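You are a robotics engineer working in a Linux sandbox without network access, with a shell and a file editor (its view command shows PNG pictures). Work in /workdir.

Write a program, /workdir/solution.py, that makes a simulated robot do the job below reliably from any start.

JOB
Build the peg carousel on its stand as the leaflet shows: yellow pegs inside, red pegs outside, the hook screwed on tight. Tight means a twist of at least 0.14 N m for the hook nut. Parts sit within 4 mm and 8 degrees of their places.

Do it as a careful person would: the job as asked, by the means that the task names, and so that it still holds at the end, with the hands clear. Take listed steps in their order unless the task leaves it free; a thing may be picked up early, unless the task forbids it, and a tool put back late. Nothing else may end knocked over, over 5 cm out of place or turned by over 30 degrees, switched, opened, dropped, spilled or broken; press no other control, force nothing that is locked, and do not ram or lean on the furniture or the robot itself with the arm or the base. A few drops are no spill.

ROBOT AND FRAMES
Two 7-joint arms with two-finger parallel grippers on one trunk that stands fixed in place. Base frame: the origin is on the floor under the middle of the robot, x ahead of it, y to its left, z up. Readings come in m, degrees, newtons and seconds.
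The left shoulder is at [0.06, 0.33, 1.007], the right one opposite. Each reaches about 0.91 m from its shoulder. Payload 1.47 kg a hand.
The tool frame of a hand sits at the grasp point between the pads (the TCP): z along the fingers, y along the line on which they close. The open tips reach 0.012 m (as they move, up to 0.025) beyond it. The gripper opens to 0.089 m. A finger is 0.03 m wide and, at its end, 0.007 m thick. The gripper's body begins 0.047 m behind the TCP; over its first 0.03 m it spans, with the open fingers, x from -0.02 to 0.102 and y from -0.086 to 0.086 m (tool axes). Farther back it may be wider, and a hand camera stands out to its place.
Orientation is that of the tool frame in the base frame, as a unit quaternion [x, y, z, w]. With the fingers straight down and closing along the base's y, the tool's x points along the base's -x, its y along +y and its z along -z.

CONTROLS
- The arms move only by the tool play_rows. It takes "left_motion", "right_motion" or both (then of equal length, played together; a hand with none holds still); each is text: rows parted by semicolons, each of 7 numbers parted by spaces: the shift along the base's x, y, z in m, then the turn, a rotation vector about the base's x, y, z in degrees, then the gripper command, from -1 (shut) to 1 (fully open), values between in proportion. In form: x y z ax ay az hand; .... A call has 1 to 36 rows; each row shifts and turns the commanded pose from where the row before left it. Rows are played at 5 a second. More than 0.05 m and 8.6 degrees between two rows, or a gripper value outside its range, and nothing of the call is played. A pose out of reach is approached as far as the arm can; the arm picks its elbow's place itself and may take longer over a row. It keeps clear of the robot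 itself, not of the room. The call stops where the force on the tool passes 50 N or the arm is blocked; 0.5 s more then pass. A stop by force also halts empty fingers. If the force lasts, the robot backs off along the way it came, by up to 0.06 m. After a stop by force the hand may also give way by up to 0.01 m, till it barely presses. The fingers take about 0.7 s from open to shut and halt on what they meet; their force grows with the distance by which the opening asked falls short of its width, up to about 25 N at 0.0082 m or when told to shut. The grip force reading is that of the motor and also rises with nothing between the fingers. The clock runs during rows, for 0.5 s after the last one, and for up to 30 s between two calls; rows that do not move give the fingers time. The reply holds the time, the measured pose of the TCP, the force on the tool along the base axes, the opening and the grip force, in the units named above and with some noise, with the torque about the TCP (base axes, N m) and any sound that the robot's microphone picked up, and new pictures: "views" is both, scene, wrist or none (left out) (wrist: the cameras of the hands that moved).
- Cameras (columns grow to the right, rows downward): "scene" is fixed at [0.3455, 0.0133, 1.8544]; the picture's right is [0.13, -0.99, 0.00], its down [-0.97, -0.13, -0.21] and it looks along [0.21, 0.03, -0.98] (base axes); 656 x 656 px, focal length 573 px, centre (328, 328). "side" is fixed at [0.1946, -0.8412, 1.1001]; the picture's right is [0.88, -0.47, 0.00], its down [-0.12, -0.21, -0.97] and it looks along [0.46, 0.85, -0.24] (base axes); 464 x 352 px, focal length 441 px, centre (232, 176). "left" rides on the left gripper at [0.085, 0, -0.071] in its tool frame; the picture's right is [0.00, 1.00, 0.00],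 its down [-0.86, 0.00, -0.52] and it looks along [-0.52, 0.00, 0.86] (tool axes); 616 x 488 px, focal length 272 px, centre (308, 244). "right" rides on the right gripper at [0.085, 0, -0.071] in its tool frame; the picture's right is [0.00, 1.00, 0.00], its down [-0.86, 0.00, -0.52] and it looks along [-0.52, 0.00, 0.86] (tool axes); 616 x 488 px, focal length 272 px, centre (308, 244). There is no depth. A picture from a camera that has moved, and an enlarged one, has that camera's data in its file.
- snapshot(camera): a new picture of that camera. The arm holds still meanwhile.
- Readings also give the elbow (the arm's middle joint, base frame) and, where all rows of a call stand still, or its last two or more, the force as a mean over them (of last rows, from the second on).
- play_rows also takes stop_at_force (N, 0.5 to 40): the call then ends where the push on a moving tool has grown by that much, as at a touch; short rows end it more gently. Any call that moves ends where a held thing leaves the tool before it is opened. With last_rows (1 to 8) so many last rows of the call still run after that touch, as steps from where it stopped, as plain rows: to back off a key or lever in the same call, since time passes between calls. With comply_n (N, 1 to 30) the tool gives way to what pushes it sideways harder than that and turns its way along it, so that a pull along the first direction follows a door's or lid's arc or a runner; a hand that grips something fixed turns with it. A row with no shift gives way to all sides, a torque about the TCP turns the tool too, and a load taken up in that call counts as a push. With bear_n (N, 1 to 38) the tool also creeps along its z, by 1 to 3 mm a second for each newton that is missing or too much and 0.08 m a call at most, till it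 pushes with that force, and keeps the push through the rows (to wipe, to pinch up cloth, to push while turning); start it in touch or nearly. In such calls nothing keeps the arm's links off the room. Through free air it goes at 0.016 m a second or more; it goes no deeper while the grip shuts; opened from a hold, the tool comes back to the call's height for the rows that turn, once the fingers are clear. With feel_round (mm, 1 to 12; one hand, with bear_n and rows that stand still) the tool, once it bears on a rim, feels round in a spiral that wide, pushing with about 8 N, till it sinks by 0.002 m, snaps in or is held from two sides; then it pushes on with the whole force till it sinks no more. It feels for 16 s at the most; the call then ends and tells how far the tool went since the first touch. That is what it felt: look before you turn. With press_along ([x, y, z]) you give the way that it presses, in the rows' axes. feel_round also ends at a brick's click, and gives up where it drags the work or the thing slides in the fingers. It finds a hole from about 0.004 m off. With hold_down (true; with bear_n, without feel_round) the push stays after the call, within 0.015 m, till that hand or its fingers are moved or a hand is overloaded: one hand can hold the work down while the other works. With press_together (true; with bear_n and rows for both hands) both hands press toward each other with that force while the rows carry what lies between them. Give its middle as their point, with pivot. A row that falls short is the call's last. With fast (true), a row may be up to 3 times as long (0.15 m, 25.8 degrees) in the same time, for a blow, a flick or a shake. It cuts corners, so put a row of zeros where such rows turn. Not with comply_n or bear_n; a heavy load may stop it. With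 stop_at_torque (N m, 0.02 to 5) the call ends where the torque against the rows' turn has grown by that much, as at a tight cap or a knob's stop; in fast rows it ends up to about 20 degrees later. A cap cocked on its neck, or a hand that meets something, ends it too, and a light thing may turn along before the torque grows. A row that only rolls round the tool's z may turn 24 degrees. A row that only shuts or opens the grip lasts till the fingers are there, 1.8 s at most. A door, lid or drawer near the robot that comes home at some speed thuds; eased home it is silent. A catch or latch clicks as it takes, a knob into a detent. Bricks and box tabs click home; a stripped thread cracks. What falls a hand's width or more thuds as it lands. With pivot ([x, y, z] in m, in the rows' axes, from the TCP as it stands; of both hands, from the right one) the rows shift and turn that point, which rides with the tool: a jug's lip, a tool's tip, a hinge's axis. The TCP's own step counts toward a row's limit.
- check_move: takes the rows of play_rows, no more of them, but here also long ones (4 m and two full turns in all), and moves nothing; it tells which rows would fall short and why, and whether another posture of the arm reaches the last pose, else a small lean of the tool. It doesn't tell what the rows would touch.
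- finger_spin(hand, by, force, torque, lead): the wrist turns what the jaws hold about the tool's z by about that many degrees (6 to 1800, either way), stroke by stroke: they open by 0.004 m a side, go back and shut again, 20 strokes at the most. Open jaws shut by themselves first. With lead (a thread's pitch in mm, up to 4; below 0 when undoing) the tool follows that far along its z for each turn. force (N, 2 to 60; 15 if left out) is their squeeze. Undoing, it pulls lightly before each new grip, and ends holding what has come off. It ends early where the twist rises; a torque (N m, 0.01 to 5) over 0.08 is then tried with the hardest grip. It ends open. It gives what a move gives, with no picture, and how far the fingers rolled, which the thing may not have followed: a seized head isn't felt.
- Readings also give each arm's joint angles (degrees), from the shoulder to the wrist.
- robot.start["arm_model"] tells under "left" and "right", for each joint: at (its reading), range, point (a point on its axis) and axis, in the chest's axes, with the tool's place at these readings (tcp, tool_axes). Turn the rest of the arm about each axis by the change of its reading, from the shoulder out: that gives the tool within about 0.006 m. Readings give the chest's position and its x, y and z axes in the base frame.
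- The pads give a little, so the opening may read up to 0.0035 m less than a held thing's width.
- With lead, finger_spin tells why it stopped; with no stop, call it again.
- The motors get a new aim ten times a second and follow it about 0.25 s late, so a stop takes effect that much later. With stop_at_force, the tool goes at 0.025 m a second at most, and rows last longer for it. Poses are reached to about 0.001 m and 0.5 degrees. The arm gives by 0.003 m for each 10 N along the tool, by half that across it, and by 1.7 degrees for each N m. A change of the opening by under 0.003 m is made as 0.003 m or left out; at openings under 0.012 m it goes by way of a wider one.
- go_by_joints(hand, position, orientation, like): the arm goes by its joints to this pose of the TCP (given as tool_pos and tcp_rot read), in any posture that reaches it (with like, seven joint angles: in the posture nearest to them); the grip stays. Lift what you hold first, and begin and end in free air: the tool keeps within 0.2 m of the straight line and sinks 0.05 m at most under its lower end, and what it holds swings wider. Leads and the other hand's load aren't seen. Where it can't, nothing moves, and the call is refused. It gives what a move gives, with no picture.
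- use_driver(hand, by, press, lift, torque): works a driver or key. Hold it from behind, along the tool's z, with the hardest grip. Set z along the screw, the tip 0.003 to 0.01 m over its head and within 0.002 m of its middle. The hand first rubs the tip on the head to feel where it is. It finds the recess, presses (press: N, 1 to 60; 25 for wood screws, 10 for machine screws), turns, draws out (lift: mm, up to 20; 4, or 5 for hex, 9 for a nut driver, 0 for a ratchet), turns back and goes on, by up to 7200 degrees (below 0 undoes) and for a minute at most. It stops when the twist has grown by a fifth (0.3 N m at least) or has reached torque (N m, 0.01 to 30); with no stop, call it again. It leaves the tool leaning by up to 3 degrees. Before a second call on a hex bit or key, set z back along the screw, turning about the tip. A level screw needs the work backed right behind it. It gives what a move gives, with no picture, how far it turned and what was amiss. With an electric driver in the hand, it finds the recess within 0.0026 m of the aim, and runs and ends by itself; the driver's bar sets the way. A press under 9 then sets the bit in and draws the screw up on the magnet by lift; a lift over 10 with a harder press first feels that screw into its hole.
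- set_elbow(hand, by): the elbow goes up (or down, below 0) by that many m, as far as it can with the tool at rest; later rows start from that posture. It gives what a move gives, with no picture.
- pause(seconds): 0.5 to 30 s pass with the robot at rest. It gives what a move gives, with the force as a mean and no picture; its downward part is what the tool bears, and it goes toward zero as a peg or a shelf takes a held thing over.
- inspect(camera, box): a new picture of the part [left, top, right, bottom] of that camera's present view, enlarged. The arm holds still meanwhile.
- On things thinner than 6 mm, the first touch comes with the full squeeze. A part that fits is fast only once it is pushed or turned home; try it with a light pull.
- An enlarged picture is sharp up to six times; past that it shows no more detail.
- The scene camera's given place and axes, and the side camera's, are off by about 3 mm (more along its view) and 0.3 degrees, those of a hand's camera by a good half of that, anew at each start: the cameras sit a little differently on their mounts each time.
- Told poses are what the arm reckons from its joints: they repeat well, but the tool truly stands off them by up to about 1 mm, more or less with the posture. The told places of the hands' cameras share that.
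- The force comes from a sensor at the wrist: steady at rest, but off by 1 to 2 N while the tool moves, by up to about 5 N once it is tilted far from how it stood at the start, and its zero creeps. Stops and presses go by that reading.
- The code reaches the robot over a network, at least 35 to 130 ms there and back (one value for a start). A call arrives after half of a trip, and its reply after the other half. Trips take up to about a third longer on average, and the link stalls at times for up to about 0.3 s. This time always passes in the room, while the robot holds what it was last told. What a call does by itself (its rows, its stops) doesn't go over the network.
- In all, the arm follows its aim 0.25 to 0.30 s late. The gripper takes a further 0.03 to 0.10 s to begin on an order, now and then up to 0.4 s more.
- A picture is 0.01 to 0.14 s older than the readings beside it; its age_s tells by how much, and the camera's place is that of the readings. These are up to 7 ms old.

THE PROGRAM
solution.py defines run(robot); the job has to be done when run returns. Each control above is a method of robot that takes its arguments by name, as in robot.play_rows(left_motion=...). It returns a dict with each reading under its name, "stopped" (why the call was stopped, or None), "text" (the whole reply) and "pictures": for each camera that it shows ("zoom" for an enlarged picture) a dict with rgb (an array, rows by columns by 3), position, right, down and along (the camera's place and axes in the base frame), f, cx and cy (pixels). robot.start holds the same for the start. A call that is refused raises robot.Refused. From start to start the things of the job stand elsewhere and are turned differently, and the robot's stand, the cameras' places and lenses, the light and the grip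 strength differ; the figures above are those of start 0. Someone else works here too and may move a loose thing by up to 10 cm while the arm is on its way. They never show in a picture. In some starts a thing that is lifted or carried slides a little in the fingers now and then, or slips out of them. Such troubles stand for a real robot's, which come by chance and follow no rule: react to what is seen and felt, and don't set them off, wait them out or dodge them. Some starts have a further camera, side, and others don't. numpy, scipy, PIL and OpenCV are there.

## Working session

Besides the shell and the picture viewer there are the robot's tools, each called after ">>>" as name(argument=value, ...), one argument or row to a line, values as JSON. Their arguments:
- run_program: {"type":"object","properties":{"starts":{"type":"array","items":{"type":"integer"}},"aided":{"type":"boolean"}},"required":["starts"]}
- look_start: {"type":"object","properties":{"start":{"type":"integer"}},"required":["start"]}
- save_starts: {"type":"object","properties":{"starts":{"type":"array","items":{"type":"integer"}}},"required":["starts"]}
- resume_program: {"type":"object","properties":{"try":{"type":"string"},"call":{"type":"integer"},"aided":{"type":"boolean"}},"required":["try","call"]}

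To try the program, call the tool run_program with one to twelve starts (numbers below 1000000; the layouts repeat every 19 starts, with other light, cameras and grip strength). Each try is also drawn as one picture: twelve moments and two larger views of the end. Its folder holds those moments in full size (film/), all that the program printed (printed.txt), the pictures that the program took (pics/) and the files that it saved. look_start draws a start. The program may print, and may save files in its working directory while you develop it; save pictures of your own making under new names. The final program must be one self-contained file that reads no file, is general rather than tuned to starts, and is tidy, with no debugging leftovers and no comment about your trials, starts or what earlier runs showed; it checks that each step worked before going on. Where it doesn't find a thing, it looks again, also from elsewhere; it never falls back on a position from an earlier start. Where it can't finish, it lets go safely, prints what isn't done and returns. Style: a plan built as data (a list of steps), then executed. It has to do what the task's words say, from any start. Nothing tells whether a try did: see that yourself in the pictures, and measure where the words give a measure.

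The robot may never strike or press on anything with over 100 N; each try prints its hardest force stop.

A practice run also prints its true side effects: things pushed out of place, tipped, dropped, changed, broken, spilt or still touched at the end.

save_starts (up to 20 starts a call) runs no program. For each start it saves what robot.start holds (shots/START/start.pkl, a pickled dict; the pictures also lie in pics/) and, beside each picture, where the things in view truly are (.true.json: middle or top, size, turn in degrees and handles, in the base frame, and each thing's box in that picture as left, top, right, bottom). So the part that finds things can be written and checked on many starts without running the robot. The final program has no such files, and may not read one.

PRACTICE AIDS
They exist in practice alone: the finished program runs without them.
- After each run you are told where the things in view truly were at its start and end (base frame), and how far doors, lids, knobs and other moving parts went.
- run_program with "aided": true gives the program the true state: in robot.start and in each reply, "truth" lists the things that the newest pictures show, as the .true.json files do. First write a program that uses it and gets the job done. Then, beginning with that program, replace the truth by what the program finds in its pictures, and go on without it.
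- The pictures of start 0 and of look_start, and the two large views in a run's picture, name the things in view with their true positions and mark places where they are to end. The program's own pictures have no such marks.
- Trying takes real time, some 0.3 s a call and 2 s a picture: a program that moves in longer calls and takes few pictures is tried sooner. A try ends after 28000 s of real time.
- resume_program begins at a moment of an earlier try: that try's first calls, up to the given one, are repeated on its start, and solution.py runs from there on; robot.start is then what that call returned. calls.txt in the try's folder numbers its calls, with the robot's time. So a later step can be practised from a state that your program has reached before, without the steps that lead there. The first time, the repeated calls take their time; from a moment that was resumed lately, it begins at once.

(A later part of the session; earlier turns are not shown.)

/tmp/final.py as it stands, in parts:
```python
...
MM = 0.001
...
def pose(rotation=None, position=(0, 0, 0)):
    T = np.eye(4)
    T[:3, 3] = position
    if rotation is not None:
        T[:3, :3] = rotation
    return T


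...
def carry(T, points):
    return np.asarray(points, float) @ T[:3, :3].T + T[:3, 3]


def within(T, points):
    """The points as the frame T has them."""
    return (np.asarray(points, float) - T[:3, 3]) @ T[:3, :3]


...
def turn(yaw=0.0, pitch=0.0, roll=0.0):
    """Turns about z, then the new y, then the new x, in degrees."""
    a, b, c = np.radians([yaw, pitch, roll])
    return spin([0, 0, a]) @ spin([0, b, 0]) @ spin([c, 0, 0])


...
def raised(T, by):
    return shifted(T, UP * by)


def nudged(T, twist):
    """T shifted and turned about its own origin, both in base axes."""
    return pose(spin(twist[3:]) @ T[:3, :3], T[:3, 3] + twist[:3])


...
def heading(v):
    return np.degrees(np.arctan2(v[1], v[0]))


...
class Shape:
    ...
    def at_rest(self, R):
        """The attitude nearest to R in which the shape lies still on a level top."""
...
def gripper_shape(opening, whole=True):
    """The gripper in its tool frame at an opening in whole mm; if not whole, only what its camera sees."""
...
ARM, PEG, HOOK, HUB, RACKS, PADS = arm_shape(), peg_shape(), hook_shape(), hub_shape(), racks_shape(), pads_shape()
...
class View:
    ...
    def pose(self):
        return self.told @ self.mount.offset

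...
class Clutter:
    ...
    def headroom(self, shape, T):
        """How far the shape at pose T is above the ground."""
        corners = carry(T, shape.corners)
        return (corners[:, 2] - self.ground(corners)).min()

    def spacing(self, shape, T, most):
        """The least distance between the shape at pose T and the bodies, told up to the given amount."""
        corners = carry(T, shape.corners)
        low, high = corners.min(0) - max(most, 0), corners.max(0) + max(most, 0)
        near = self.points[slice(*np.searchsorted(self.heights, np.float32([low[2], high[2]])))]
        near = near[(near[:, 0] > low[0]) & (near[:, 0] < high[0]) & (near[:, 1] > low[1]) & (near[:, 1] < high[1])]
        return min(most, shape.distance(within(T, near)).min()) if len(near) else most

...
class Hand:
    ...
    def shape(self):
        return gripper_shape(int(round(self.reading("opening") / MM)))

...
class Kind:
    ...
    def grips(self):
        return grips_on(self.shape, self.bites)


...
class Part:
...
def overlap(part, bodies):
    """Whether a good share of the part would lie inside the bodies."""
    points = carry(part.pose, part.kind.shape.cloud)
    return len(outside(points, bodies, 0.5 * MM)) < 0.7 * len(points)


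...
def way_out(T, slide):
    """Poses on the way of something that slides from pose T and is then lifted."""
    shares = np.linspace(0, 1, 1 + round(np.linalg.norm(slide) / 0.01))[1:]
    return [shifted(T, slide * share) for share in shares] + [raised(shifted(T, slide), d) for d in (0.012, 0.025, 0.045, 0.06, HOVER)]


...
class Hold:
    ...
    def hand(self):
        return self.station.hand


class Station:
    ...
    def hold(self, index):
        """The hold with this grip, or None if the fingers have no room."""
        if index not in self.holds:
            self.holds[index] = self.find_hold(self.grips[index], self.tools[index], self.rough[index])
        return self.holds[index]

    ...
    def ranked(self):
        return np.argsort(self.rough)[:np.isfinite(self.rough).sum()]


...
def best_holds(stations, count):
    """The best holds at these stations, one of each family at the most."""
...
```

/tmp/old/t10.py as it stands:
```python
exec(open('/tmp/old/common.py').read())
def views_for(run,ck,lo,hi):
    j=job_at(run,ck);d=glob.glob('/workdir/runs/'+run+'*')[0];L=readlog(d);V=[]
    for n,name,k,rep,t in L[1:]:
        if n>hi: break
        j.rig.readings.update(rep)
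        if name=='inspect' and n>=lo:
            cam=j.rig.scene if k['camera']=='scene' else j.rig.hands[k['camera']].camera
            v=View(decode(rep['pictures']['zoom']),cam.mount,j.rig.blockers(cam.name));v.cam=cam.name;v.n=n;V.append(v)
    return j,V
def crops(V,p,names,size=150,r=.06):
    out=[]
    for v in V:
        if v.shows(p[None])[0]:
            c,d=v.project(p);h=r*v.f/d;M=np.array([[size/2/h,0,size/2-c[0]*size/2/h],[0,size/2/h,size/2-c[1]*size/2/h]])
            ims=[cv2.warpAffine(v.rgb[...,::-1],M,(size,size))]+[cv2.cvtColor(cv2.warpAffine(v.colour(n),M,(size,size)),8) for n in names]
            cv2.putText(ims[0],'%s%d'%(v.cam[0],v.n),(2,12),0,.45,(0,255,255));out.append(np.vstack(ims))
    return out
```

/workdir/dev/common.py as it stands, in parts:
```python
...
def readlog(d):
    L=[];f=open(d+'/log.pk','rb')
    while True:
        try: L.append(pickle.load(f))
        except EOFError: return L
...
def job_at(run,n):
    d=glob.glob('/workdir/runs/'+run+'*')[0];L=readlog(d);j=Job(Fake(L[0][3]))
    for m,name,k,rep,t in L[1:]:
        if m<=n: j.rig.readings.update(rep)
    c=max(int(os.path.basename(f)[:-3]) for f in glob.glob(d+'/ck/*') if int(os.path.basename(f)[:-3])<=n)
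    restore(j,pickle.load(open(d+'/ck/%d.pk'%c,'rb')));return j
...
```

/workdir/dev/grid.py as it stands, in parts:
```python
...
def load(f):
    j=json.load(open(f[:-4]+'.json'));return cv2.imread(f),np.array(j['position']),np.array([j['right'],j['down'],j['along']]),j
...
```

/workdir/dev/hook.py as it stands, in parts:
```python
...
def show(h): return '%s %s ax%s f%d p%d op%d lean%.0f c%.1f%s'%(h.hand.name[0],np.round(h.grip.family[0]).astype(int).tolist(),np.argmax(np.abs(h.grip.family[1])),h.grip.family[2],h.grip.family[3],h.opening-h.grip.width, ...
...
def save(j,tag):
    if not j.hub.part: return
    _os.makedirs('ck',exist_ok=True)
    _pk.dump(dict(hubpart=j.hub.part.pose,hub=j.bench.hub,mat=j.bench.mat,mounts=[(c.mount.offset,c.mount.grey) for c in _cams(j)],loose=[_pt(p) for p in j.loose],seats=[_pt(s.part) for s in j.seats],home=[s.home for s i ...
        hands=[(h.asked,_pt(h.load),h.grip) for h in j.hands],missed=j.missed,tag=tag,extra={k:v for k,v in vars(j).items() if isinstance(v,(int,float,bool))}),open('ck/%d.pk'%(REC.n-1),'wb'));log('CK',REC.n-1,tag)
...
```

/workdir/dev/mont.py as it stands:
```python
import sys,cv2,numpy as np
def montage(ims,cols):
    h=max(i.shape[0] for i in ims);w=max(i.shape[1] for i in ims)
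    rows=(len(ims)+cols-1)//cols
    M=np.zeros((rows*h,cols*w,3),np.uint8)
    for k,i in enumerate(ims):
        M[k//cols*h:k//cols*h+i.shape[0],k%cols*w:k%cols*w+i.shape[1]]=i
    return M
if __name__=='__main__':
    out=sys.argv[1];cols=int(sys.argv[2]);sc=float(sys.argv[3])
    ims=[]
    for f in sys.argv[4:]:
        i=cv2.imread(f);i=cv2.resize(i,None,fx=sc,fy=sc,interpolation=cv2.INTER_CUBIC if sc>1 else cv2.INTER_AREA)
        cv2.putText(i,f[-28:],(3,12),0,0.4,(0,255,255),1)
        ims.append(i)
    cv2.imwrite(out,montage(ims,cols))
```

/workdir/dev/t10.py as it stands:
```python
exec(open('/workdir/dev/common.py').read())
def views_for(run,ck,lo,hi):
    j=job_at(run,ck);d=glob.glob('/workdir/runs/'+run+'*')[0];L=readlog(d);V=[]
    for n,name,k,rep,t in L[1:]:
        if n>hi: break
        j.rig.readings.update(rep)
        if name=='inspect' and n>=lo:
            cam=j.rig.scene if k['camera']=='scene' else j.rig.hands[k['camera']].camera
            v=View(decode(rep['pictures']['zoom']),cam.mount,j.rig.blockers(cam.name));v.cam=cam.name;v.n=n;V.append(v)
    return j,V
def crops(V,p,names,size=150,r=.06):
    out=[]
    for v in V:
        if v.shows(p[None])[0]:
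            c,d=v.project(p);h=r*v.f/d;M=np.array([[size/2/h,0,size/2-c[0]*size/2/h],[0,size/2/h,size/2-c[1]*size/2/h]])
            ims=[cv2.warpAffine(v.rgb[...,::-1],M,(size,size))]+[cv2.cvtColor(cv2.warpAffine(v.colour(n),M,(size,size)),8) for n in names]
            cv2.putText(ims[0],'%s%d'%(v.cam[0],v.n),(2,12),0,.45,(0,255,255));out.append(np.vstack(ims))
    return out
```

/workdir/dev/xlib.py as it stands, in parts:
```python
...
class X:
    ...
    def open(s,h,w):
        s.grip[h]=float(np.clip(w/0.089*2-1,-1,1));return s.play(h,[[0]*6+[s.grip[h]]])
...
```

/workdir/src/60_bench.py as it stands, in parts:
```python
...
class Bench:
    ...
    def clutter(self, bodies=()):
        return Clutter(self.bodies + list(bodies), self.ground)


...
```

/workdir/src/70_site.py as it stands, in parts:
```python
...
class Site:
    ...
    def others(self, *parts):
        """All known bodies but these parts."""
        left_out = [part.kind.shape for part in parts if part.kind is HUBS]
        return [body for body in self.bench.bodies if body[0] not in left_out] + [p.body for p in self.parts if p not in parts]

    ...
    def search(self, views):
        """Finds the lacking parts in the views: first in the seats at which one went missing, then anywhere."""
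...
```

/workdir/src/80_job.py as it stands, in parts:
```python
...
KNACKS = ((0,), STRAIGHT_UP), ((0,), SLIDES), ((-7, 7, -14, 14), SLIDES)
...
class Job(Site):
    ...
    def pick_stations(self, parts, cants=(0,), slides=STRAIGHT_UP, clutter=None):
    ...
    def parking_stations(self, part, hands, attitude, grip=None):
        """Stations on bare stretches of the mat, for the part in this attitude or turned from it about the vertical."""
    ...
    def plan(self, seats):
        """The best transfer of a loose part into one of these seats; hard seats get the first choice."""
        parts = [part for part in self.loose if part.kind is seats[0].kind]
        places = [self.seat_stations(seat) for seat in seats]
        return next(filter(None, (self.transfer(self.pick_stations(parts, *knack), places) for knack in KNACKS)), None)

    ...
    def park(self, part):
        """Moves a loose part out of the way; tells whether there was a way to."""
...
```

View /workdir/runs/043_start124/film.png

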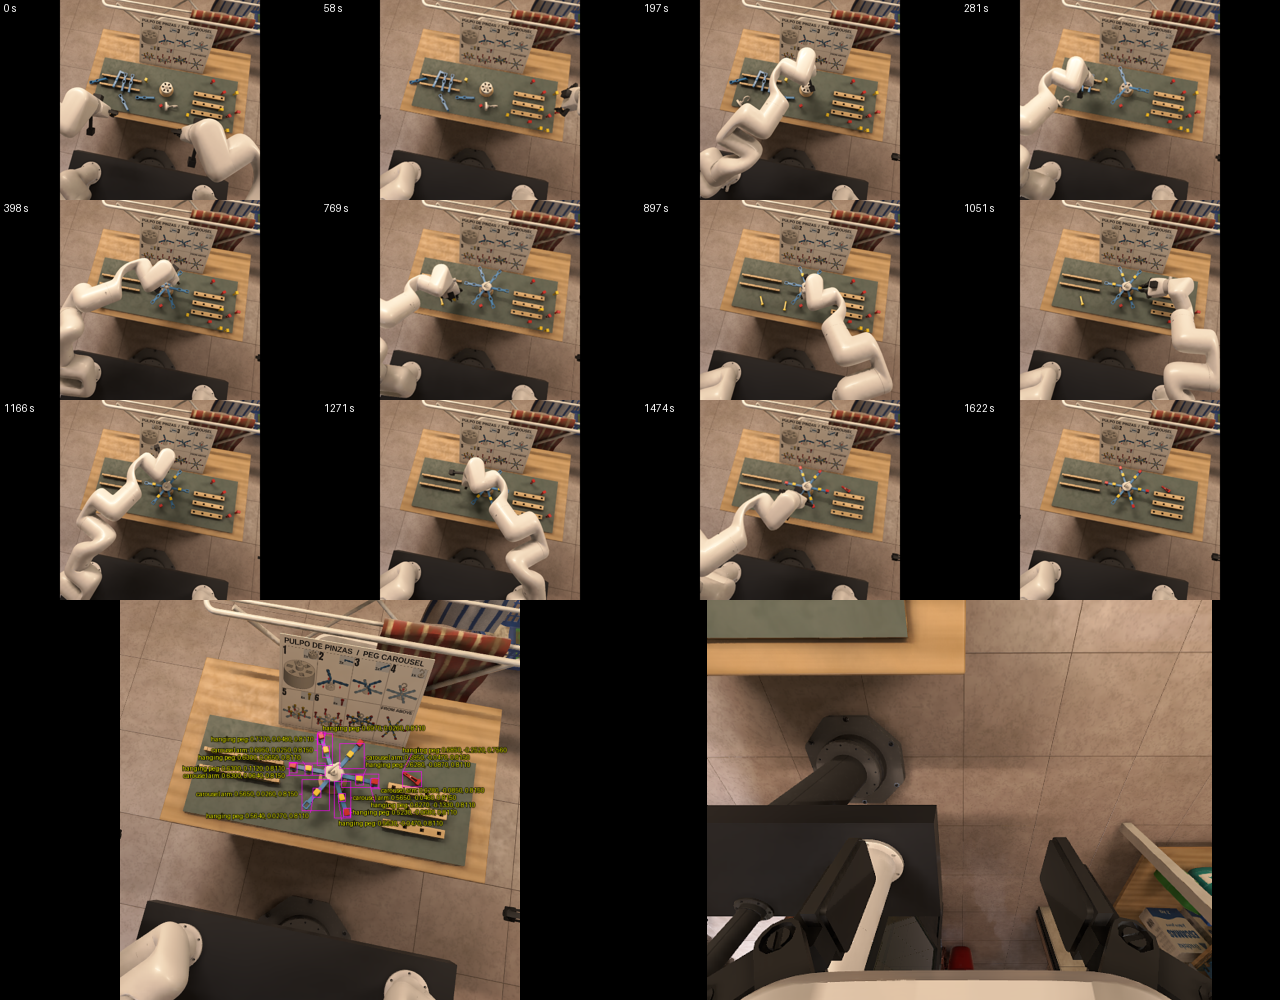

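```bash
cd /workdir; cat dev/dry.py; cat dev/common.py; ls runs/043_start124/ck | sort -n | tail -8; python dev/pc.py 043_start124:803 043_start124:807 043_start124:811 2>&1 | tail -2; cat dev/pc.py
```

```text
exec(open('/workdir/dev/t10.py').read())
class Dry(Job):
    def pick(s,hold):
        s.cur=hold.station.target;s.loose.remove(s.cur);s.note='%s%s%.0f'%(s.cur.kind.name[0],'/'*bool(hold.station.cant),hold.cost);s.first=hold;return hold.hand
    def hand_over(s,hand,step): s.note+='~';return step.taker
    def survey(s): pass
    def set_in(s,hand,hold):
        seat=hold.station.target;seat.part,seat.home=s.cur,True;s.cur.pose=raised(hold.station.pose,-seat.kind.slack);s.out.append(s.note+'>%.0f'%hold.cost+(hold.hand.name[0]+'%.0f'%hold.hand.chain.roll(hold.hand.chain.solve(hold.tool[None])[0][0]))*(seat.kind is HOOKS))
        if seat.kind.shape is PEG:
            t=[(seat.part,carry(seat.pose,seat.kind.crown)),s.arm_end(s.arm_seats.index(seat.host)+3)];parts,pts=zip(*t)
            if not pressing_poses(s.hands,pts,s.clutter(*parts)): s.out.append('NOPRESS')
    def set_down(s,hand,hold): s.cur.pose=hold.station.pose;s.loose.append(s.cur);s.out.append('('+s.note+')')
def dry(run):
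    d=glob.glob('/workdir/runs/'+run)[0];cks=sorted(int(os.path.basename(f)[:-3]) for f in glob.glob(d+'/ck/*'))
    tags={c:pickle.load(open(d+'/ck/%d.pk'%c,'rb'))['tag'] for c in cks};s=[c for c in cks if tags[c]=='survey'][0]
    j,V=views_for(run,s,[c for c in cks if tags[c]=='bench'][0]+1,s)
    if any(map(j.lacking,KINDS)): j.search(V)
    j.__class__=Dry;j.out=[];j.setbacks=0;return j
if __name__=='__main__':
  for run in sys.argv[1:]:
    j=dry(run);t=time.time()
    try:
        j.make_room()
        for g in j.groups: j.out.append('|');j.fill(g)
    except Setback as e: j.out.append('FAIL %s'%e);pickle.dump([(p.kind.name,p.pose) for p in j.loose],open('/tmp/left_%s.pk'%run,'wb'))
    print(run,'%.0fs'%(time.time()-t),*j.out,flush=True)
import sys,glob,json,pickle,os,time
for _f in sorted(glob.glob('/workdir/src/*.py')): exec(compile(open(_f).read(),_f,'exec'))
sys.path.insert(0,'/workdir/dev')
from mont import montage
np.set_printoptions(precision=4,suppress=True,linewidth=170)
def picture(f):
    j=json.load(open(f[:-4]+'.json'));j['rgb']=cv2.imread(f)[...,::-1].copy();return j
def draw(view,items,sc=1,im=None):
    im=cv2.resize(view.rgb[...,::-1].astype('u1'),None,fx=sc,fy=sc,interpolation=cv2.INTER_CUBIC) if im is None else im
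    for shape,T,*rest in items:
        w,n,o=visible_edges(shape,T,view,rest[0] if rest else (),1)
        for p,k in zip(view.project(w)[0],o): cv2.circle(im,tuple(((p*sc-.5)*16).astype(int)),12,(0,255,0) if k else (255,0,255),-1,cv2.LINE_AA,4)
    return im
def ypr(T): return np.round(Rotation.from_matrix(T[:3,:3]).as_euler('ZYX',degrees=True),2)
def readlog(d):
    L=[];f=open(d+'/log.pk','rb')
    while True:
        try: L.append(pickle.load(f))
        except EOFError: return L
class Fake:
    class Refused(Exception): pass
    def __init__(s,start): s.start=start
def decode(p): return dict(p,rgb=cv2.imdecode(p['rgb'],1))
def load_views(d,lo=0,hi=10**9):
    L=readlog(d);rig=Rig(Fake(L[0][3]));V=[]
    for n,name,k,rep,t in L[1:]:
        if n>hi: break
        rig.readings.update(rep)
        if name=='inspect' and n>=lo:
            cam=rig.scene if k['camera']=='scene' else rig.hands[k['camera']].camera
            v=View(decode(rep['pictures']['zoom']),cam.mount,rig.blockers(cam.name));v.cam=cam.name;v.n=n;v.zoom=v.f/cam.first['f'];V.append(v)
    return rig,V
_h=open('/workdir/dev/hook.py').read()
exec(_h[_h.index('def tw('):_h.index('def save(')]+_h[_h.index('def restore('):_h.index('def _wrap(')])
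def job_at(run,n):
    d=glob.glob('/workdir/runs/'+run+'*')[0];L=readlog(d);j=Job(Fake(L[0][3]))
    for m,name,k,rep,t in L[1:]:
        if m<=n: j.rig.readings.update(rep)
    c=max(int(os.path.basename(f)[:-3]) for f in glob.glob(d+'/ck/*') if int(os.path.basename(f)[:-3])<=n)
    restore(j,pickle.load(open(d+'/ck/%d.pk'%c,'rb')));return j
class Replay:
    """returns the logged replies in order, whatever is asked"""
    class Refused(Exception): pass
    def __init__(s,run,first=1):
        s.L=readlog(glob.glob('/workdir/runs/'+run)[0]);s.start=s.L[0][3];s.k=first
    def __getattr__(s,name):
        def f(**k):
            while s.L[s.k][1]!=name and name in('inspect',) or name=='inspect' and s.L[s.k][2]['camera']!=k['camera']: s.k+=1
            if s.L[s.k][1]!=name: return {'stopped':None}
            rep=dict(s.L[s.k][3]);s.k+=1
            if 'pictures' in rep: rep['pictures']={c:decode(p) for c,p in rep['pictures'].items()}
            return rep
        return f
def log(*a): pass
def shot(*a): pass
_FITS=[]
def mm(T): return (twist_between(np.eye(4),T)*[1e3,1e3,1e3,57.3,57.3,57.3]).round(2)
851.pk
858.pk
860.pk
862.pk
869.pk
871.pk
873.pk
880.pk
exec(open('/workdir/dev/common.py').read())
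# pc.py run:n ... -> dev/m1.png of the raw pictures of these calls (log numbers)
ims=[];last=None
for a in sys.argv[1:]:
    r,n=a.split(':') if ':' in a else (r,a)
    if r!=last: L={x[0]:x for x in readlog('/workdir/runs/'+r)};last=r
    m=max(k for k in L if k<int(n) and L[k][1]=='inspect')
    im=cv2.resize(decode(L[m][3]['pictures']['zoom'])['rgb'][...,::-1],(440,350),interpolation=cv2.INTER_AREA).copy();cv2.putText(im,'%d %s'%(m+1,L[m][2]['camera']),(5,18),0,.6,(255,255,255),2);ims.append(im)
while len(ims)%3: ims.append(ims[0]*0)
cv2.imwrite('/workdir/dev/m1.png',np.vstack([np.hstack(ims[k:k+3]) for k in range(0,len(ims),3)]))
```

```bash
cd /workdir; cat > dev/t21.py <<'EOF'
exec(open('/workdir/dev/common.py').read())
j=job_at('043_start124',812)
p=j.loose[0];print(p.pose,p.score,j.bench.mat[:3,3])
around=j.clutter(p)
print('spacing',around.spacing(PEG,p.pose,5*MM), [round(around.spacing(PEG,T,5*MM)*1e3,1) for T in way_out(p.pose,np.zeros(3))])
for kn in KNACKS:
    S=j.pick_stations([p],*kn);print(len(S),[np.isfinite(s.rough).sum() for s in S],[show(h) for h in best_holds(S,4)])
S=j.pick_stations([p])
import collections
for s in S:
    why=collections.Counter()
    for k in s.ranked():
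        g,tool=s.grips[k],s.tools[k];shut=gripper_shape(g.width)
        hr=s.clutter.headroom(shut,tool);sp=s.clutter.spacing(shut,tool,2*MM)
        why[g.family[:2],'ground' if hr<1.2*MM else 'clutter' if sp<1.2*MM else 'ok' if s.hold(k) else 'way']+=1
    print(s.hand.name,sorted(why.items()))
P=j.parking_stations(p,j.hands,p.pose[:3,:3]);print(len(P),[show(h) for h in best_holds(P,4)])
EOF
python dev/t21.py
```

```text
[[ 0.8989  0.0033 -0.4381  0.6764]
 [-0.4371  0.0735 -0.8964 -0.2701]
 [ 0.0292  0.9973  0.0675  0.755 ]
 [ 0.      0.      0.      1.    ]] 0.9204152249134948 [ 0.6103 -0.01    0.7488]
spacing 0.005 [5.0, 5.0, 5.0, 5.0, 5.0]
2 [np.int64(74), np.int64(644)] []
2 [np.int64(74), np.int64(644)] []
8 [np.int64(69), np.int64(69), np.int64(38), np.int64(37), np.int64(629), np.int64(629), np.int64(634), np.int64(634)] []
left [((((0, 0, -19.5), (0, 0, 1)), 'ground'), 74)]
right [((((0, 0, -42), (1, 0, 0)), 'ground'), 124), ((((0, 0, -19.5), (0, 0, 1)), 'ground'), 240), ((((0, 0, 5.5), (1, 0, 0)), 'clutter'), 27), ((((0, 0, 5.5), (1, 0, 0)), 'ground'), 251), ((((0, 0, 5.5), (1, 0, 0)), 'way'), 2)]
64 ['r [0, 0, 6] ax0 f1 p270 op14 lean4 c2.6', 'r [0, 0, 6] ax0 f1 p270 op14 lean4 c2.6', 'r [0, 0, 6] ax0 f1 p270 op14 lean4 c2.6', 'r [0, 0, 6] ax0 f-1 p90 op14 lean4 c2.6']
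```

View /workdir/dev/m1.png

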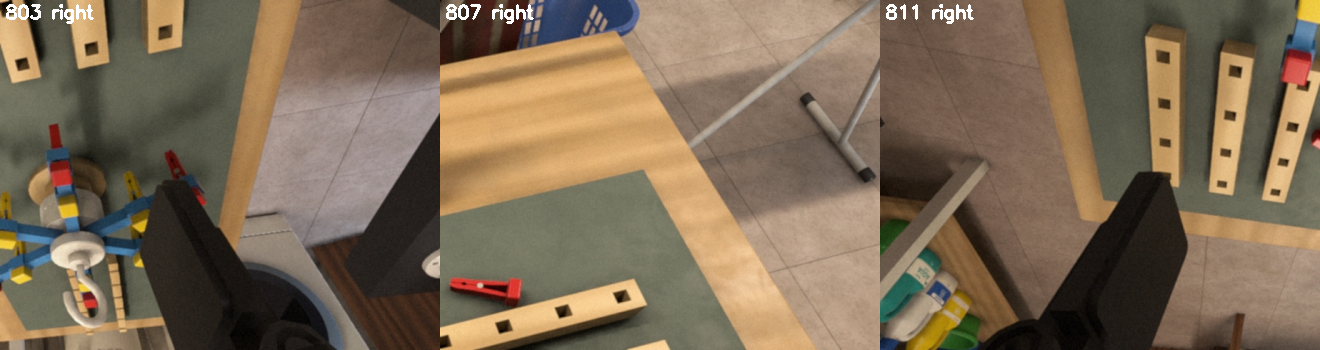

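```bash
cd /workdir; cat dev/t12.py; cat dev/t10.py | head -30; grep -h "SETBACK" runs/0{3[6-9],4[013]}_*/diag.txt | sed 's/.*SETBACK//' | sort | uniq -c | sort -rn
```

```text
exec(open('/workdir/dev/common.py').read())
# coverage: one part dropped at random near the carousel
run,n=sys.argv[1],int(sys.argv[2]);stage=int(sys.argv[3]);N=int(sys.argv[4])
j=job_at(run,n);j.setbacks=0;rng=np.random.default_rng(stage)
class Done(Exception): pass
def pick(hold): raise Done(show(hold))
j.pick=pick
if stage==0:
    print([ (p.kind.name,p.pose[:3,3].round(3),ypr(p.pose)) for p in j.loose if p.kind is HOOKS]);t=time.time();r=j.plan(j.groups['the stud']);print(r and (show(r.pick),show(r.place),len(r.passes)),time.time()-t);sys.exit()
order=j.arm_seats+j.groups['the stud']+j.groups['the inner holes']+j.groups['the outer holes']
for k,s in enumerate(order): s.part=Part(s.kind,s.pose) if k<stage else None
j.loose=[];seat=order[stage];kind=seat.kind;group=[g for g in j.groups.values() if seat in g][0]
ATT={PEG:[turn(),turn(0,-84),turn(0,-87,0)@turn(90),turn(0,-84)],HOOK:[turn(),turn(-93,-67,-102),turn(-145,-85,-179)],ARM:[turn(0,11),turn(0,-2,90),turn(0,0,180),turn(0,-2,-90)]}[kind.shape]
res=[]
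for k in range(N):
    while True:
        a=k%len(ATT);R=turn(rng.uniform(0,360))@ATT[a];r=0.15*np.sqrt(rng.uniform(0.1,1));az=rng.uniform(0,360)
        T=pose(R,j.bench.hub[:3,3]+turn(az)[:,0]*r-R@kind.shape.middle);T=raised(T,j.bench.mat[2,3]-carry(T,kind.shape.corners)[:,2].min())
        if j.clutter().spacing(kind.shape,T,2*MM)>MM: break
    p=Part(kind,T);j.loose=[p];t=time.time()
    try: ok=j.park(p);out='--'
    except Done as e: out=str(e)
    if out=='--':
        tr=j.plan([s for s in group if not s.part]);out=('T '+show(tr.pick)) if tr else 'FAIL'
    res.append(out!='FAIL')
    if out=='FAIL' or '-v' in sys.argv: print(kind.name,'att',a,'r%d az%d'%(r*1e3,az),'dir%d'%((heading(R[:,2 if kind.shape is not ARM else 0])-az+180)%360-180),out,'%.0fs'%(time.time()-t),flush=True)
    j.loose=[]
print('stage',stage,sum(res),'/',N)
exec(open('/workdir/dev/common.py').read())
def views_for(run,ck,lo,hi):
    j=job_at(run,ck);d=glob.glob('/workdir/runs/'+run+'*')[0];L=readlog(d);V=[]
    for n,name,k,rep,t in L[1:]:
        if n>hi: break
        j.rig.readings.update(rep)
        if name=='inspect' and n>=lo:
            cam=j.rig.scene if k['camera']=='scene' else j.rig.hands[k['camera']].camera
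            v=View(decode(rep['pictures']['zoom']),cam.mount,j.rig.blockers(cam.name));v.cam=cam.name;v.n=n;V.append(v)
    return j,V
def crops(V,p,names,size=150,r=.06):
    out=[]
    for v in V:
        if v.shows(p[None])[0]:
            c,d=v.project(p);h=r*v.f/d;M=np.array([[size/2/h,0,size/2-c[0]*size/2/h],[0,size/2/h,size/2-c[1]*size/2/h]])
            ims=[cv2.warpAffine(v.rgb[...,::-1],M,(size,size))]+[cv2.cvtColor(cv2.warpAffine(v.colour(n),M,(size,size)),8) for n in names]
            cv2.putText(ims[0],'%s%d'%(v.cam[0],v.n),(2,12),0,.45,(0,255,255));out.append(np.vstack(ims))
    return out
     10  in free : no hook is within reach
      9  in recognise : the hook is not where it was
      7  in pick : the fingers have no room at the arm
      7  in free : no red peg is within reach
      5  in measure_load : the yellow peg cannot be made out in the fingers
      5  in go : the arm slipped out of the fingers
      4  in settle : the arm is not in its place
      4  in go : the yellow peg slipped out of the fingers
      4  in close_in : the fingers were stopped short of the hook
      3  in recognise : the yellow peg is not where it was
      2  in set_down : something lies where the arm was to be set down
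      2  in pick : the fingers have no room at the yellow peg
      2  in pick : the fingers have no room at the hook
      2  in pick : the arm slipped out of the fingers
      2  in measure_load : the arm cannot be made out in the fingers
      2  in go : the right arm has no free way
      2  in go : the red peg slipped out of the fingers
      2  in close_in : the fingers were stopped short of the arm
      1  in tighten : the hook is not in its place
      1  in tighten : the fingers have missed the hook's ring
      1  in recognise : the red peg is not where it was
      1  in pick : the red peg slipped out of the fingers
      1  in pick : the fingers have no room at the red peg
      1  in measure_load : the hook cannot be made out in the fingers
      1  in look_over : a part has come loose
      1  in line_up : the yellow peg cannot be looked at from aside
      1  in line_up : the arm has turned too far in the fingers
      1  in level : the carousel does not sit level on its stand
```

```bash
cd /workdir; cat > dev/t22.py <<'EOF'
exec(open('/workdir/dev/common.py').read())
# coverage: one part dropped at random anywhere on the mat, with noise.  args: run call stage N region
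run,n=sys.argv[1],int(sys.argv[2]);stage=int(sys.argv[3]);N=int(sys.argv[4]);region=sys.argv[5]
j=job_at(run,n);j.setbacks=0;rng=np.random.default_rng(stage)
class Done(Exception): pass
def pick(hold): raise Done(show(hold))
j.pick=pick
order=j.arm_seats+j.groups['the stud']+j.groups['the inner holes']+j.groups['the outer holes']
for k,s in enumerate(order): s.part=Part(s.kind,s.pose) if k<stage else None
j.loose=[];seat=order[stage];kind=seat.kind;group=[g for g in j.groups.values() if seat in g][0]
ATT={PEG:[turn(0,0,90),turn(0,-84),turn(0,0,90)],HOOK:[turn(),turn(-93,-67,-102),turn(-145,-85,-179)],ARM:[turn(0,11),turn(0,-2,90),turn(0,0,180),turn(0,-2,-90)]}[kind.shape]
ATT=[kind.shape.at_rest(R) for R in ATT]
def cases():
  for k in range(N):
    while True:
        a=k%len(ATT);R=turn(rng.uniform(0,360))@ATT[a]
        if region=='hub': at=j.bench.hub[:3,3]+turn(rng.uniform(0,360))[:,0]*0.15*np.sqrt(rng.uniform(0.1,1))
        else: at=carry(j.bench.mat,np.array([rng.uniform(-150,130),rng.uniform(*{'blocks':(-380,-150),'rails':(150,430)}[region]),0])*MM)
        T=pose(R,at-R@kind.shape.middle);T=raised(T,j.bench.mat[2,3]-carry(T,kind.shape.corners)[:,2].min())
        if j.clutter().spacing(kind.shape,T,2*MM)>0 and not overlap(Part(kind,T),j.others()): break
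    yield a,T,nudged(T,rng.normal(size=6)*[.4e-3,.4e-3,.7e-3,.02,.02,.02])
res=[]
for a,T,noisy in cases():
    p=Part(kind,noisy);j.loose=[p];t=time.time()
    if hasattr(j,'grounded'): p.pose=j.grounded(p)
    try: ok=j.park(p);out='--'
    except Done as e: out=str(e)
    if out=='--':
        tr=j.plan([s for s in group if not s.part]);out=('T '+show(tr.pick)) if tr else 'FAIL'
    if out=='FAIL' and hasattr(j,'best_shove'):
        sh=j.best_shove(p);out='SHOVE '+str(sh and sh[1:]) if sh else 'FAIL'
    res.append(out[:4])
    rel=p.middle-j.bench.hub[:3,3]
    if out[:4] in('FAIL','SHOV') or '-v' in sys.argv: print(kind.name,'att',a,(within(j.bench.mat,p.middle)[:2]*1e3).round(),'r%d az%d'%(np.hypot(*rel[:2])*1e3,heading(rel)),'dir%d'%heading(T[:3,2 if kind.shape is not ARM else 0]),out,'%.0fs'%(time.time()-t),flush=True)
    j.loose=[]
print('stage',stage,region,'fail',res.count('FAIL'),'shove',res.count('SHOV'),'/',N)
EOF
(timeout 550 python dev/t22.py 043_start124 812 15 45 blocks > /tmp/a.txt 2>&1 &  timeout 550 python dev/t22.py 043_start124 812 15 45 hub > /tmp/b.txt 2>&1; wait); cat /tmp/a.txt /tmp/b.txt
```

```text
red peg att 2 [ -56. -244.] r255 az-106 dir-85 FAIL 11s
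red peg att 1 [ -58. -208.] r222 az-110 dir83 FAIL 15s
stage 15 blocks fail 2 shove 0 / 45
red peg att 0 [ 58. -88.] r96 az-66 dir159 FAIL 11s
red peg att 2 [109. -33.] r95 az-20 dir102 FAIL 9s
red peg att 1 [122.  -1.] r101 az0 dir-12 FAIL 14s
red peg att 0 [126. -60.] r121 az-29 dir132 FAIL 10s
red peg att 1 [111.  -3.] r90 az-1 dir-58 FAIL 13s
red peg att 2 [ 92. -18.] r74 az-13 dir29 FAIL 9s
red peg att 1 [ 36. 113.] r113 az82 dir-90 FAIL 15s
red peg att 0 [ 60. -83.] r92 az-63 dir75 FAIL 11s
red peg att 2 [141.  19.] r122 az8 dir-106 FAIL 12s
red peg att 0 [76. 71.] r90 az51 dir-95 FAIL 10s
red peg att 1 [-56.   5.] r76 az176 dir94 FAIL 16s
red peg att 0 [39. 72.] r74 az75 dir103 FAIL 11s
red peg att 2 [81. 57.] r83 az43 dir167 FAIL 8s
red peg att 0 [90. 12.] r70 az10 dir59 FAIL 7s
red peg att 2 [-77.  13.] r97 az172 dir-41 FAIL 9s
stage 15 hub fail 15 shove 0 / 45
```

```bash
cd /workdir; cat > dev/t23.py <<'EOF'
exec(open('/workdir/dev/common.py').read())
import re
for d in sorted(glob.glob('/workdir/runs/0[2-4]*')):
    if not os.path.exists(d+'/diag.txt'): continue
    D=open(d+'/diag.txt').read().split('\n')
    idx=[k for k,l in enumerate(D) if 'SETBACK' in l and 'slipped' in l]
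    if not idx: continue
    L={x[0]:x for x in readlog(d)}
    hub=[l for l in D if ' bench [' in l]
    if not hub: continue
    hub=np.array(hub[0].split('[')[2].split(']')[0].split(),float)
    for k in idx:
        n=int(D[k][1:].split()[0]);rep=L[n-1][3];hand='left' if 'left_motion' in L[n-1][2] else 'right'
        p=np.array(rep[hand+'_tool_pos'])
        nxt=[l for l in D[k:] if re.search(r'\] (park|plan \()',l)][:1]
        print(os.path.basename(d),n,D[k].split('SETBACK')[1][:32],'r%.0f az%.0f z%.0f'%(np.hypot(*(p-hub)[:2])*1e3,heading(p-hub),(p[2]-.749)*1e3),nxt and nxt[0][:70])
EOF
python dev/t23.py
```

```text
034_start3 80  in pick : the arm slipped out o r337 az72 z119 [121 175] plan ('arm', array([0.688, 0.343, 0.768]), array([99., 10., 
036_start7 156  in pick : the arm slipped out o r224 az93 z110 [195 329] plan ('arm', array([0.574, 0.49 , 0.771]), array([ 0., -0., 
037_start7 173  in go : the arm slipped out of  r211 az132 z116 [211 377] plan ('arm', array([0.5  , 0.295, 0.758]), array([-106.,    
037_start7 520  in go : the yellow peg slipped  r183 az-65 z174 [549 1093] plan ('yellow peg', array([ 0.675, -0.139,  0.759]), array(
038_start27 643  in go : the red peg slipped out r274 az-79 z207 [674 1226] plan ('red peg', array([ 0.698, -0.31 ,  0.797]), array([-2
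038_start34 610  in pick : the red peg slipped o r396 az-115 z143 [642 1223] plan ('red peg', array([ 0.408, -0.419,  0.797]), array([-1
039_start37 83  in go : the arm slipped out of  r386 az105 z151 [109 165] plan ('arm', array([0.477, 0.399, 0.769]), array([-119.,   1
040_start100 455  in go : the yellow peg slipped  r192 az132 z169 [483 867] plan ('yellow peg', array([ 0.759, -0.146,  0.799]), array([
040_start109 253  in go : the arm slipped out of  r194 az86 z151 [278 467] plan ('arm', array([0.66 , 0.304, 0.775]), array([  1.,   2.
041_start112 150  in pick : the arm slipped out o r468 az87 z101 [174 288] plan ('arm', array([0.65 , 0.521, 0.76 ]), array([-60.,   6.
041_start116 206  in go : the arm slipped out of  r68 az85 z156 [231 387] park arm [0.626 0.019 0.757]
043_start124 213  in go : the arm slipped out of  r242 az100 z153 [236 365] plan ('arm', array([0.608, 0.298, 0.784]), array([-134.,   1
043_start124 381  in go : the yellow peg slipped  r83 az-153 z170 [409 717] park yellow peg [ 0.523 -0.037  0.758]
043_start124 432  in go : the yellow peg slipped  r135 az131 z177 [459 810] plan ('yellow peg', array([ 0.564, -0.354,  0.798]), array([
043_start124 786  in go : the red peg slipped out r176 az-78 z204 [813 1449] park red peg [ 0.676 -0.27   0.755]
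```

```bash
cd /workdir; ls runs/043_start124/pics | grep png | sed -n 40,52p; ls runs/042_start124/pics | grep png | tail -14 | head -6; python - <<'EOF'
from PIL import Image
import glob,json
fs=['runs/042_start124/pics/070_zoom.png','runs/042_start124/pics/078_zoom.png','runs/042_start124/pics/126_zoom.png']
fs+=[f for f in sorted(glob.glob('runs/043_start124/pics/0[78]*_zoom.png'))][:3]
M=Image.new('RGB',(462*3,366*2))
for k,f in enumerate(fs):
    M.paste(Image.open(f).resize((462,366)),(462*(k%3),366*(k//3)));j=json.load(open(f[:-3]+'json'));print(f,j['f'],j['cx'],j['cy'],j['position'])
M.save('dev/m1.png')
EOF
```

```text
060_zoom.png
063_zoom.png
064_zoom.png
065_zoom.png
066_zoom.png
070_zoom.png
078_zoom.png
084_zoom.png
087_zoom.png
088_zoom.png
089_zoom.png
090_zoom.png
091_zoom.png
063_zoom.png
064_zoom.png
065_zoom.png
066_zoom.png
070_zoom.png
078_zoom.png
runs/042_start124/pics/070_zoom.png 838.8 306.5 219.3 [0.5562, -0.167, 0.9142]
runs/042_start124/pics/078_zoom.png 586.4 302.6 34.5 [0.5219, 0.2449, 0.8798]
runs/042_start124/pics/126_zoom.png 586.4 302.6 34.5 [0.4186, 0.1883, 0.8816]
runs/043_start124/pics/070_zoom.png 836.4 304.9 222.4 [0.5555, -0.1667, 0.9141]
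runs/043_start124/pics/078_zoom.png 586.4 302.6 34.5 [0.5854, 0.2986, 0.8817]
runs/043_start124/pics/084_zoom.png 736.3 306.6 219.6 [0.5878, 0.3045, 0.9163]
```

View /workdir/dev/m1.png

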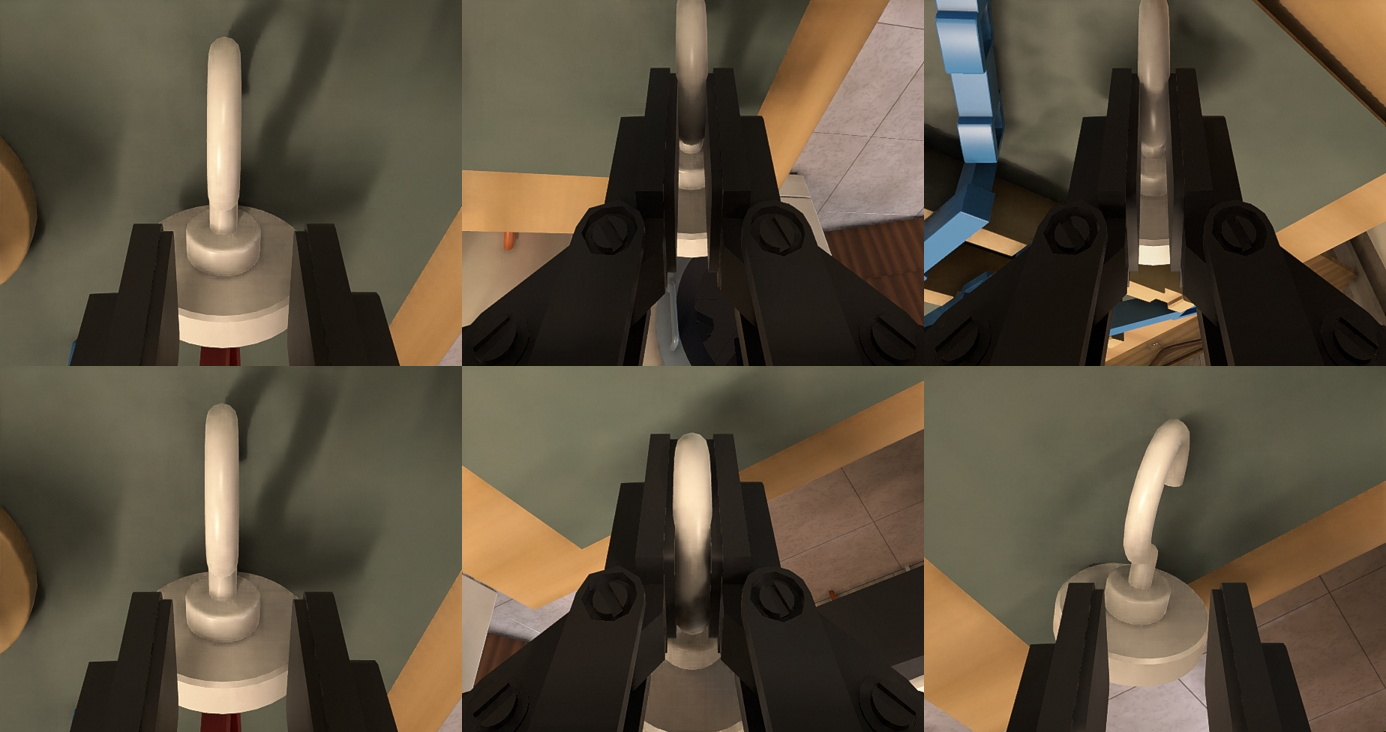

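```bash
cd /workdir; cat > dev/t24.py <<'EOF'
import glob,re,os,numpy as np
for d in sorted(glob.glob('/workdir/runs/0[34]*')):
    if not os.path.exists(d+'/diag.txt') or int(os.path.basename(d)[:3])<34: continue
    D=open(d+'/diag.txt').read().split('\n');last=''
    for k,l in enumerate(D):
        if "] plan (" in l or '] park ' in l: last=re.sub(r'array|\s+',' ',l.split('] ',1)[1]);last=last[:18]+' '+(re.findall(r"'([lr] \[.*?) op",last) or [''])[0]
        m=re.search(r'in hand ([\d.]+) \[(.*)\]',l)
        if m:
            v=np.array(m.group(2).split(),float)
            if np.linalg.norm(v[:3])>4.5 or np.linalg.norm(v[3:])>5 or float(m.group(1))<.5: print(os.path.basename(d)[:12],l.split(']')[0],m.group(1),v.round(0).astype(int).tolist(),last)
        if 'cannot be made' in l: print(os.path.basename(d)[:12],l.split(']')[0],'FAIL',last)
EOF
python dev/t24.py
```

```text
034_start3 [283 449 0.88 [4, 1, 9, 0, -9, 0] park arm [0.607 0. 
034_start3 [304 492 0.73 [0, 0, -6, 0, -9, -1] plan ('arm',  ([0. l [12, 0, 6] ax1 f-1 p0
034_start4 [514 968 0.42 [0, 0, 0, 0, 0, 0] plan ('yellow peg' r [0, 0, 6] ax1 f-1 p30
034_start5 [656 1231 0.76 [2, 2, 4, 0, -2, 0] plan ('arm',  ([0. r [100, 0, 6] ax1 f-1 p195
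034_start5 [1021 1930 0.81 [5, 0, -2, -1, 0, 0] plan ('arm',  ([0. l [12, 0, 6] ax1 f1 p0
034_start5 [1715 3215 0.94 [-1, 0, 5, 0, 1, 0] park yellow peg [  
036_start1 [270 444 FAIL plan ('arm',  ([0. l [54, 0, 6] ax1 f1 p0
036_start1 [528 914 0.58 [-10, 1, 9, 0, 2, 0] plan ('yellow peg' l [0, 0, 6] ax1 f1 p15
036_start1 [540 925 0.44 [1, 0, -1, 0, 0, 0] plan ('yellow peg' l [0, 0, 6] ax1 f1 p15
036_start16 [133 252 0.56 [2, -1, -5, 1, -2, -1] plan ('arm',  ([0. l [12, 0, 6] ax1 f1 p0
036_start16 [138 257 0.44 [0, 0, 0, 0, 1, 0] plan ('arm',  ([0. l [12, 0, 6] ax1 f1 p0
036_start16 [178 320 0.54 [-12, 0, 4, 0, -27, 0] plan ('arm',  ([0. l [12, 0, 6] ax1 f-1 p0
036_start16 [181 326 0.51 [10, 0, -17, 0, -15, -1] plan ('arm',  ([0. l [12, 0, 6] ax1 f-1 p0
036_start7 [93 182 1.18 [-7, 2, 29, 0, 4, 1] park hook [0.653 0 
036_start7 [284 479 0.49 [1, 0, -1, 0, 0, 0] park arm [0.595 0. 
036_start7 [290 495 0.49 [-1, 0, 0, 0, 0, 0] park arm [0.595 0. 
037_start1 [180 309 0.68 [4, 1, 3, 0, 0, 0] park hook [0.518 0 
037_start1 [287 491 0.39 [1, 0, -3, 0, 0, 0] plan ('arm',  ([0. l [12, 0, 6] ax1 f1 p345
037_start1 [453 844 0.52 [-3, 1, 6, -1, 1, 0] plan ('yellow peg' l [0, 0, 6] ax1 f1 p15
037_start1 [550 1014 FAIL plan ('yellow peg' r [0, 0, 6] ax1 f1 p30
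037_start7 [466 947 0.46 [0, 0, 0, 0, 0, 0] plan ('yellow peg' r [0, 0, 6] ax1 f-1 p30
037_start7 [827 1637 0.44 [0, 0, 0, 0, 0, 0] plan ('red peg',   r [0, 0, -42] ax0 f1 p270
038_start27 [124 198 0.45 [0, 0, 0, 0, 0, 0] plan ('arm',  ([0. l [12, 0, 6] ax1 f1 p0
038_start29 [110 180 FAIL plan ('arm',  ([0. l [12, 0, 6] ax1 f1 p0
038_start29 [489 948 0.52 [-8, 1, 5, 0, 6, 0] plan ('yellow peg' l [0, 0, 6] ax1 f-1 p0
038_start29 [491 950 0.47 [-1, 0, 0, 0, 0, 0] plan ('yellow peg' l [0, 0, 6] ax1 f-1 p0
038_start29 [502 963 FAIL plan ('yellow peg' l [0, 0, 6] ax1 f-1 p0
038_start29 [504 969 0.43 [0, 0, 0, 0, 0, 0] plan ('yellow peg' l [0, 0, 6] ax1 f-1 p0
038_start29 [517 979 0.49 [0, 0, 0, 0, 0, 0] plan ('yellow peg' l [0, 0, 6] ax1 f-1 p0
038_start29 [527 987 0.48 [0, 0, 0, 0, 0, 0] plan ('yellow peg' l [0, 0, 6] ax1 f-1 p0
038_start29 [538 996 0.37 [0, 0, 0, 0, 0, 0] plan ('yellow peg' l [0, 0, 6] ax1 f-1 p0
038_start32 [101 173 0.70 [-6, 0, 4, 0, -4, 0] plan ('arm',  ([0. r [12, 0, 6] ax1 f1 p30
038_start34 [190 357 0.72 [4, 0, 6, 0, -4, 0] plan ('arm',  ([0. l [54, 0, 6] ax1 f1 p345
039_start21 [490 955 0.47 [-1, 0, 0, 0, 0, 0] plan ('yellow peg' r [0, 0, 6] ax1 f-1 p15
039_start21 [579 1121 FAIL plan ('yellow peg' r [0, 0, 6] ax1 f-1 p15
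039_start21 [581 1126 0.45 [-1, 0, 0, 0, 0, 0] plan ('yellow peg' r [0, 0, 6] ax1 f-1 p15
039_start23 [542 1038 0.48 [0, 0, 0, 0, 0, 0] plan ('yellow peg' r [0, 0, 6] ax1 f1 p30
039_start24 [448 786 0.41 [-1, 0, -1, 0, 0, 0] plan ('yellow peg' r [0, 0, 6] ax1 f-1 p30
039_start33 [221 381 0.89 [-1, 0, -2, 0, 5, 0] plan ('arm',  ([0. l [12, 0, 6] ax1 f1 p0
039_start33 [310 495 1.02 [1, -1, -3, 0, -12, 0] plan ('hook',  ([0 r [-15, 15, 6] ax2 f1 p315
039_start33 [833 1432 0.47 [0, 0, -1, 0, -2, 0] plan ('red peg',   l [0, 0, -42] ax0 f1 p120
039_start37 [233 407 0.48 [0, 0, 0, 0, 0, 0] plan ('arm',  ([0. r [12, 0, 6] ax1 f1 p330
039_start37 [377 710 0.81 [-4, 0, 2, -1, 4, 0] plan ('yellow peg' r [0, 0, 6] ax1 f1 p345
040_start100 [152 276 0.45 [3, -1, 1, 0, 2, 0] plan ('arm',  ([0. l [12, 0, 6] ax1 f1 p0
040_start100 [154 277 0.88 [-1, 0, 0, 0, 5, 0] plan ('arm',  ([0. l [12, 0, 6] ax1 f1 p0
040_start100 [393 711 0.42 [0, 0, 0, 0, 0, 0] plan ('yellow peg' r [0, 0, 6] ax1 f-1 p30
040_start100 [454 822 FAIL plan ('yellow peg' r [0, 0, 6] ax1 f1 p30
040_start100 [492 890 0.42 [0, 0, 0, 0, 0, 0] plan ('yellow peg' r [0, 0, 6] ax1 f-1 p30
040_start102 [195 384 0.45 [0, 1, -1, 0, 0, 0] plan ('arm',  ([0. l [12, 0, 6] ax1 f1 p15
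040_start102 [558 1090 0.41 [-1, 0, -1, 0, 0, 0] plan ('yellow peg' r [0, 0, 6] ax1 f-1 p30
040_start102 [586 1143 0.45 [-1, 0, -1, 0, 0, 0] plan ('yellow peg' r [0, 0, 6] ax1 f1 p30
040_start106 [455 803 0.39 [-1, 0, 1, 0, 0, 0] plan ('yellow peg' r [0, 0, 6] ax1 f1 p15
040_start107 [143 260 0.47 [1, 0, 1, 0, 0, 1] plan ('arm',  ([0. l [12, 0, 6] ax1 f1 p0
040_start108 [459 907 0.44 [-2, 0, 1, -1, 0, 0] plan ('yellow peg' r [0, 0, 6] ax1 f1 p15
040_start110 [358 700 0.85 [-4, 0, 1, 0, 0, 0] plan ('yellow peg' l [0, 0, 6] ax1 f1 p15
041_start112 [116 213 FAIL park hook [0.497 0 
041_start115 [503 920 FAIL plan ('yellow peg' r [0, 0, 6] ax1 f1 p30
```

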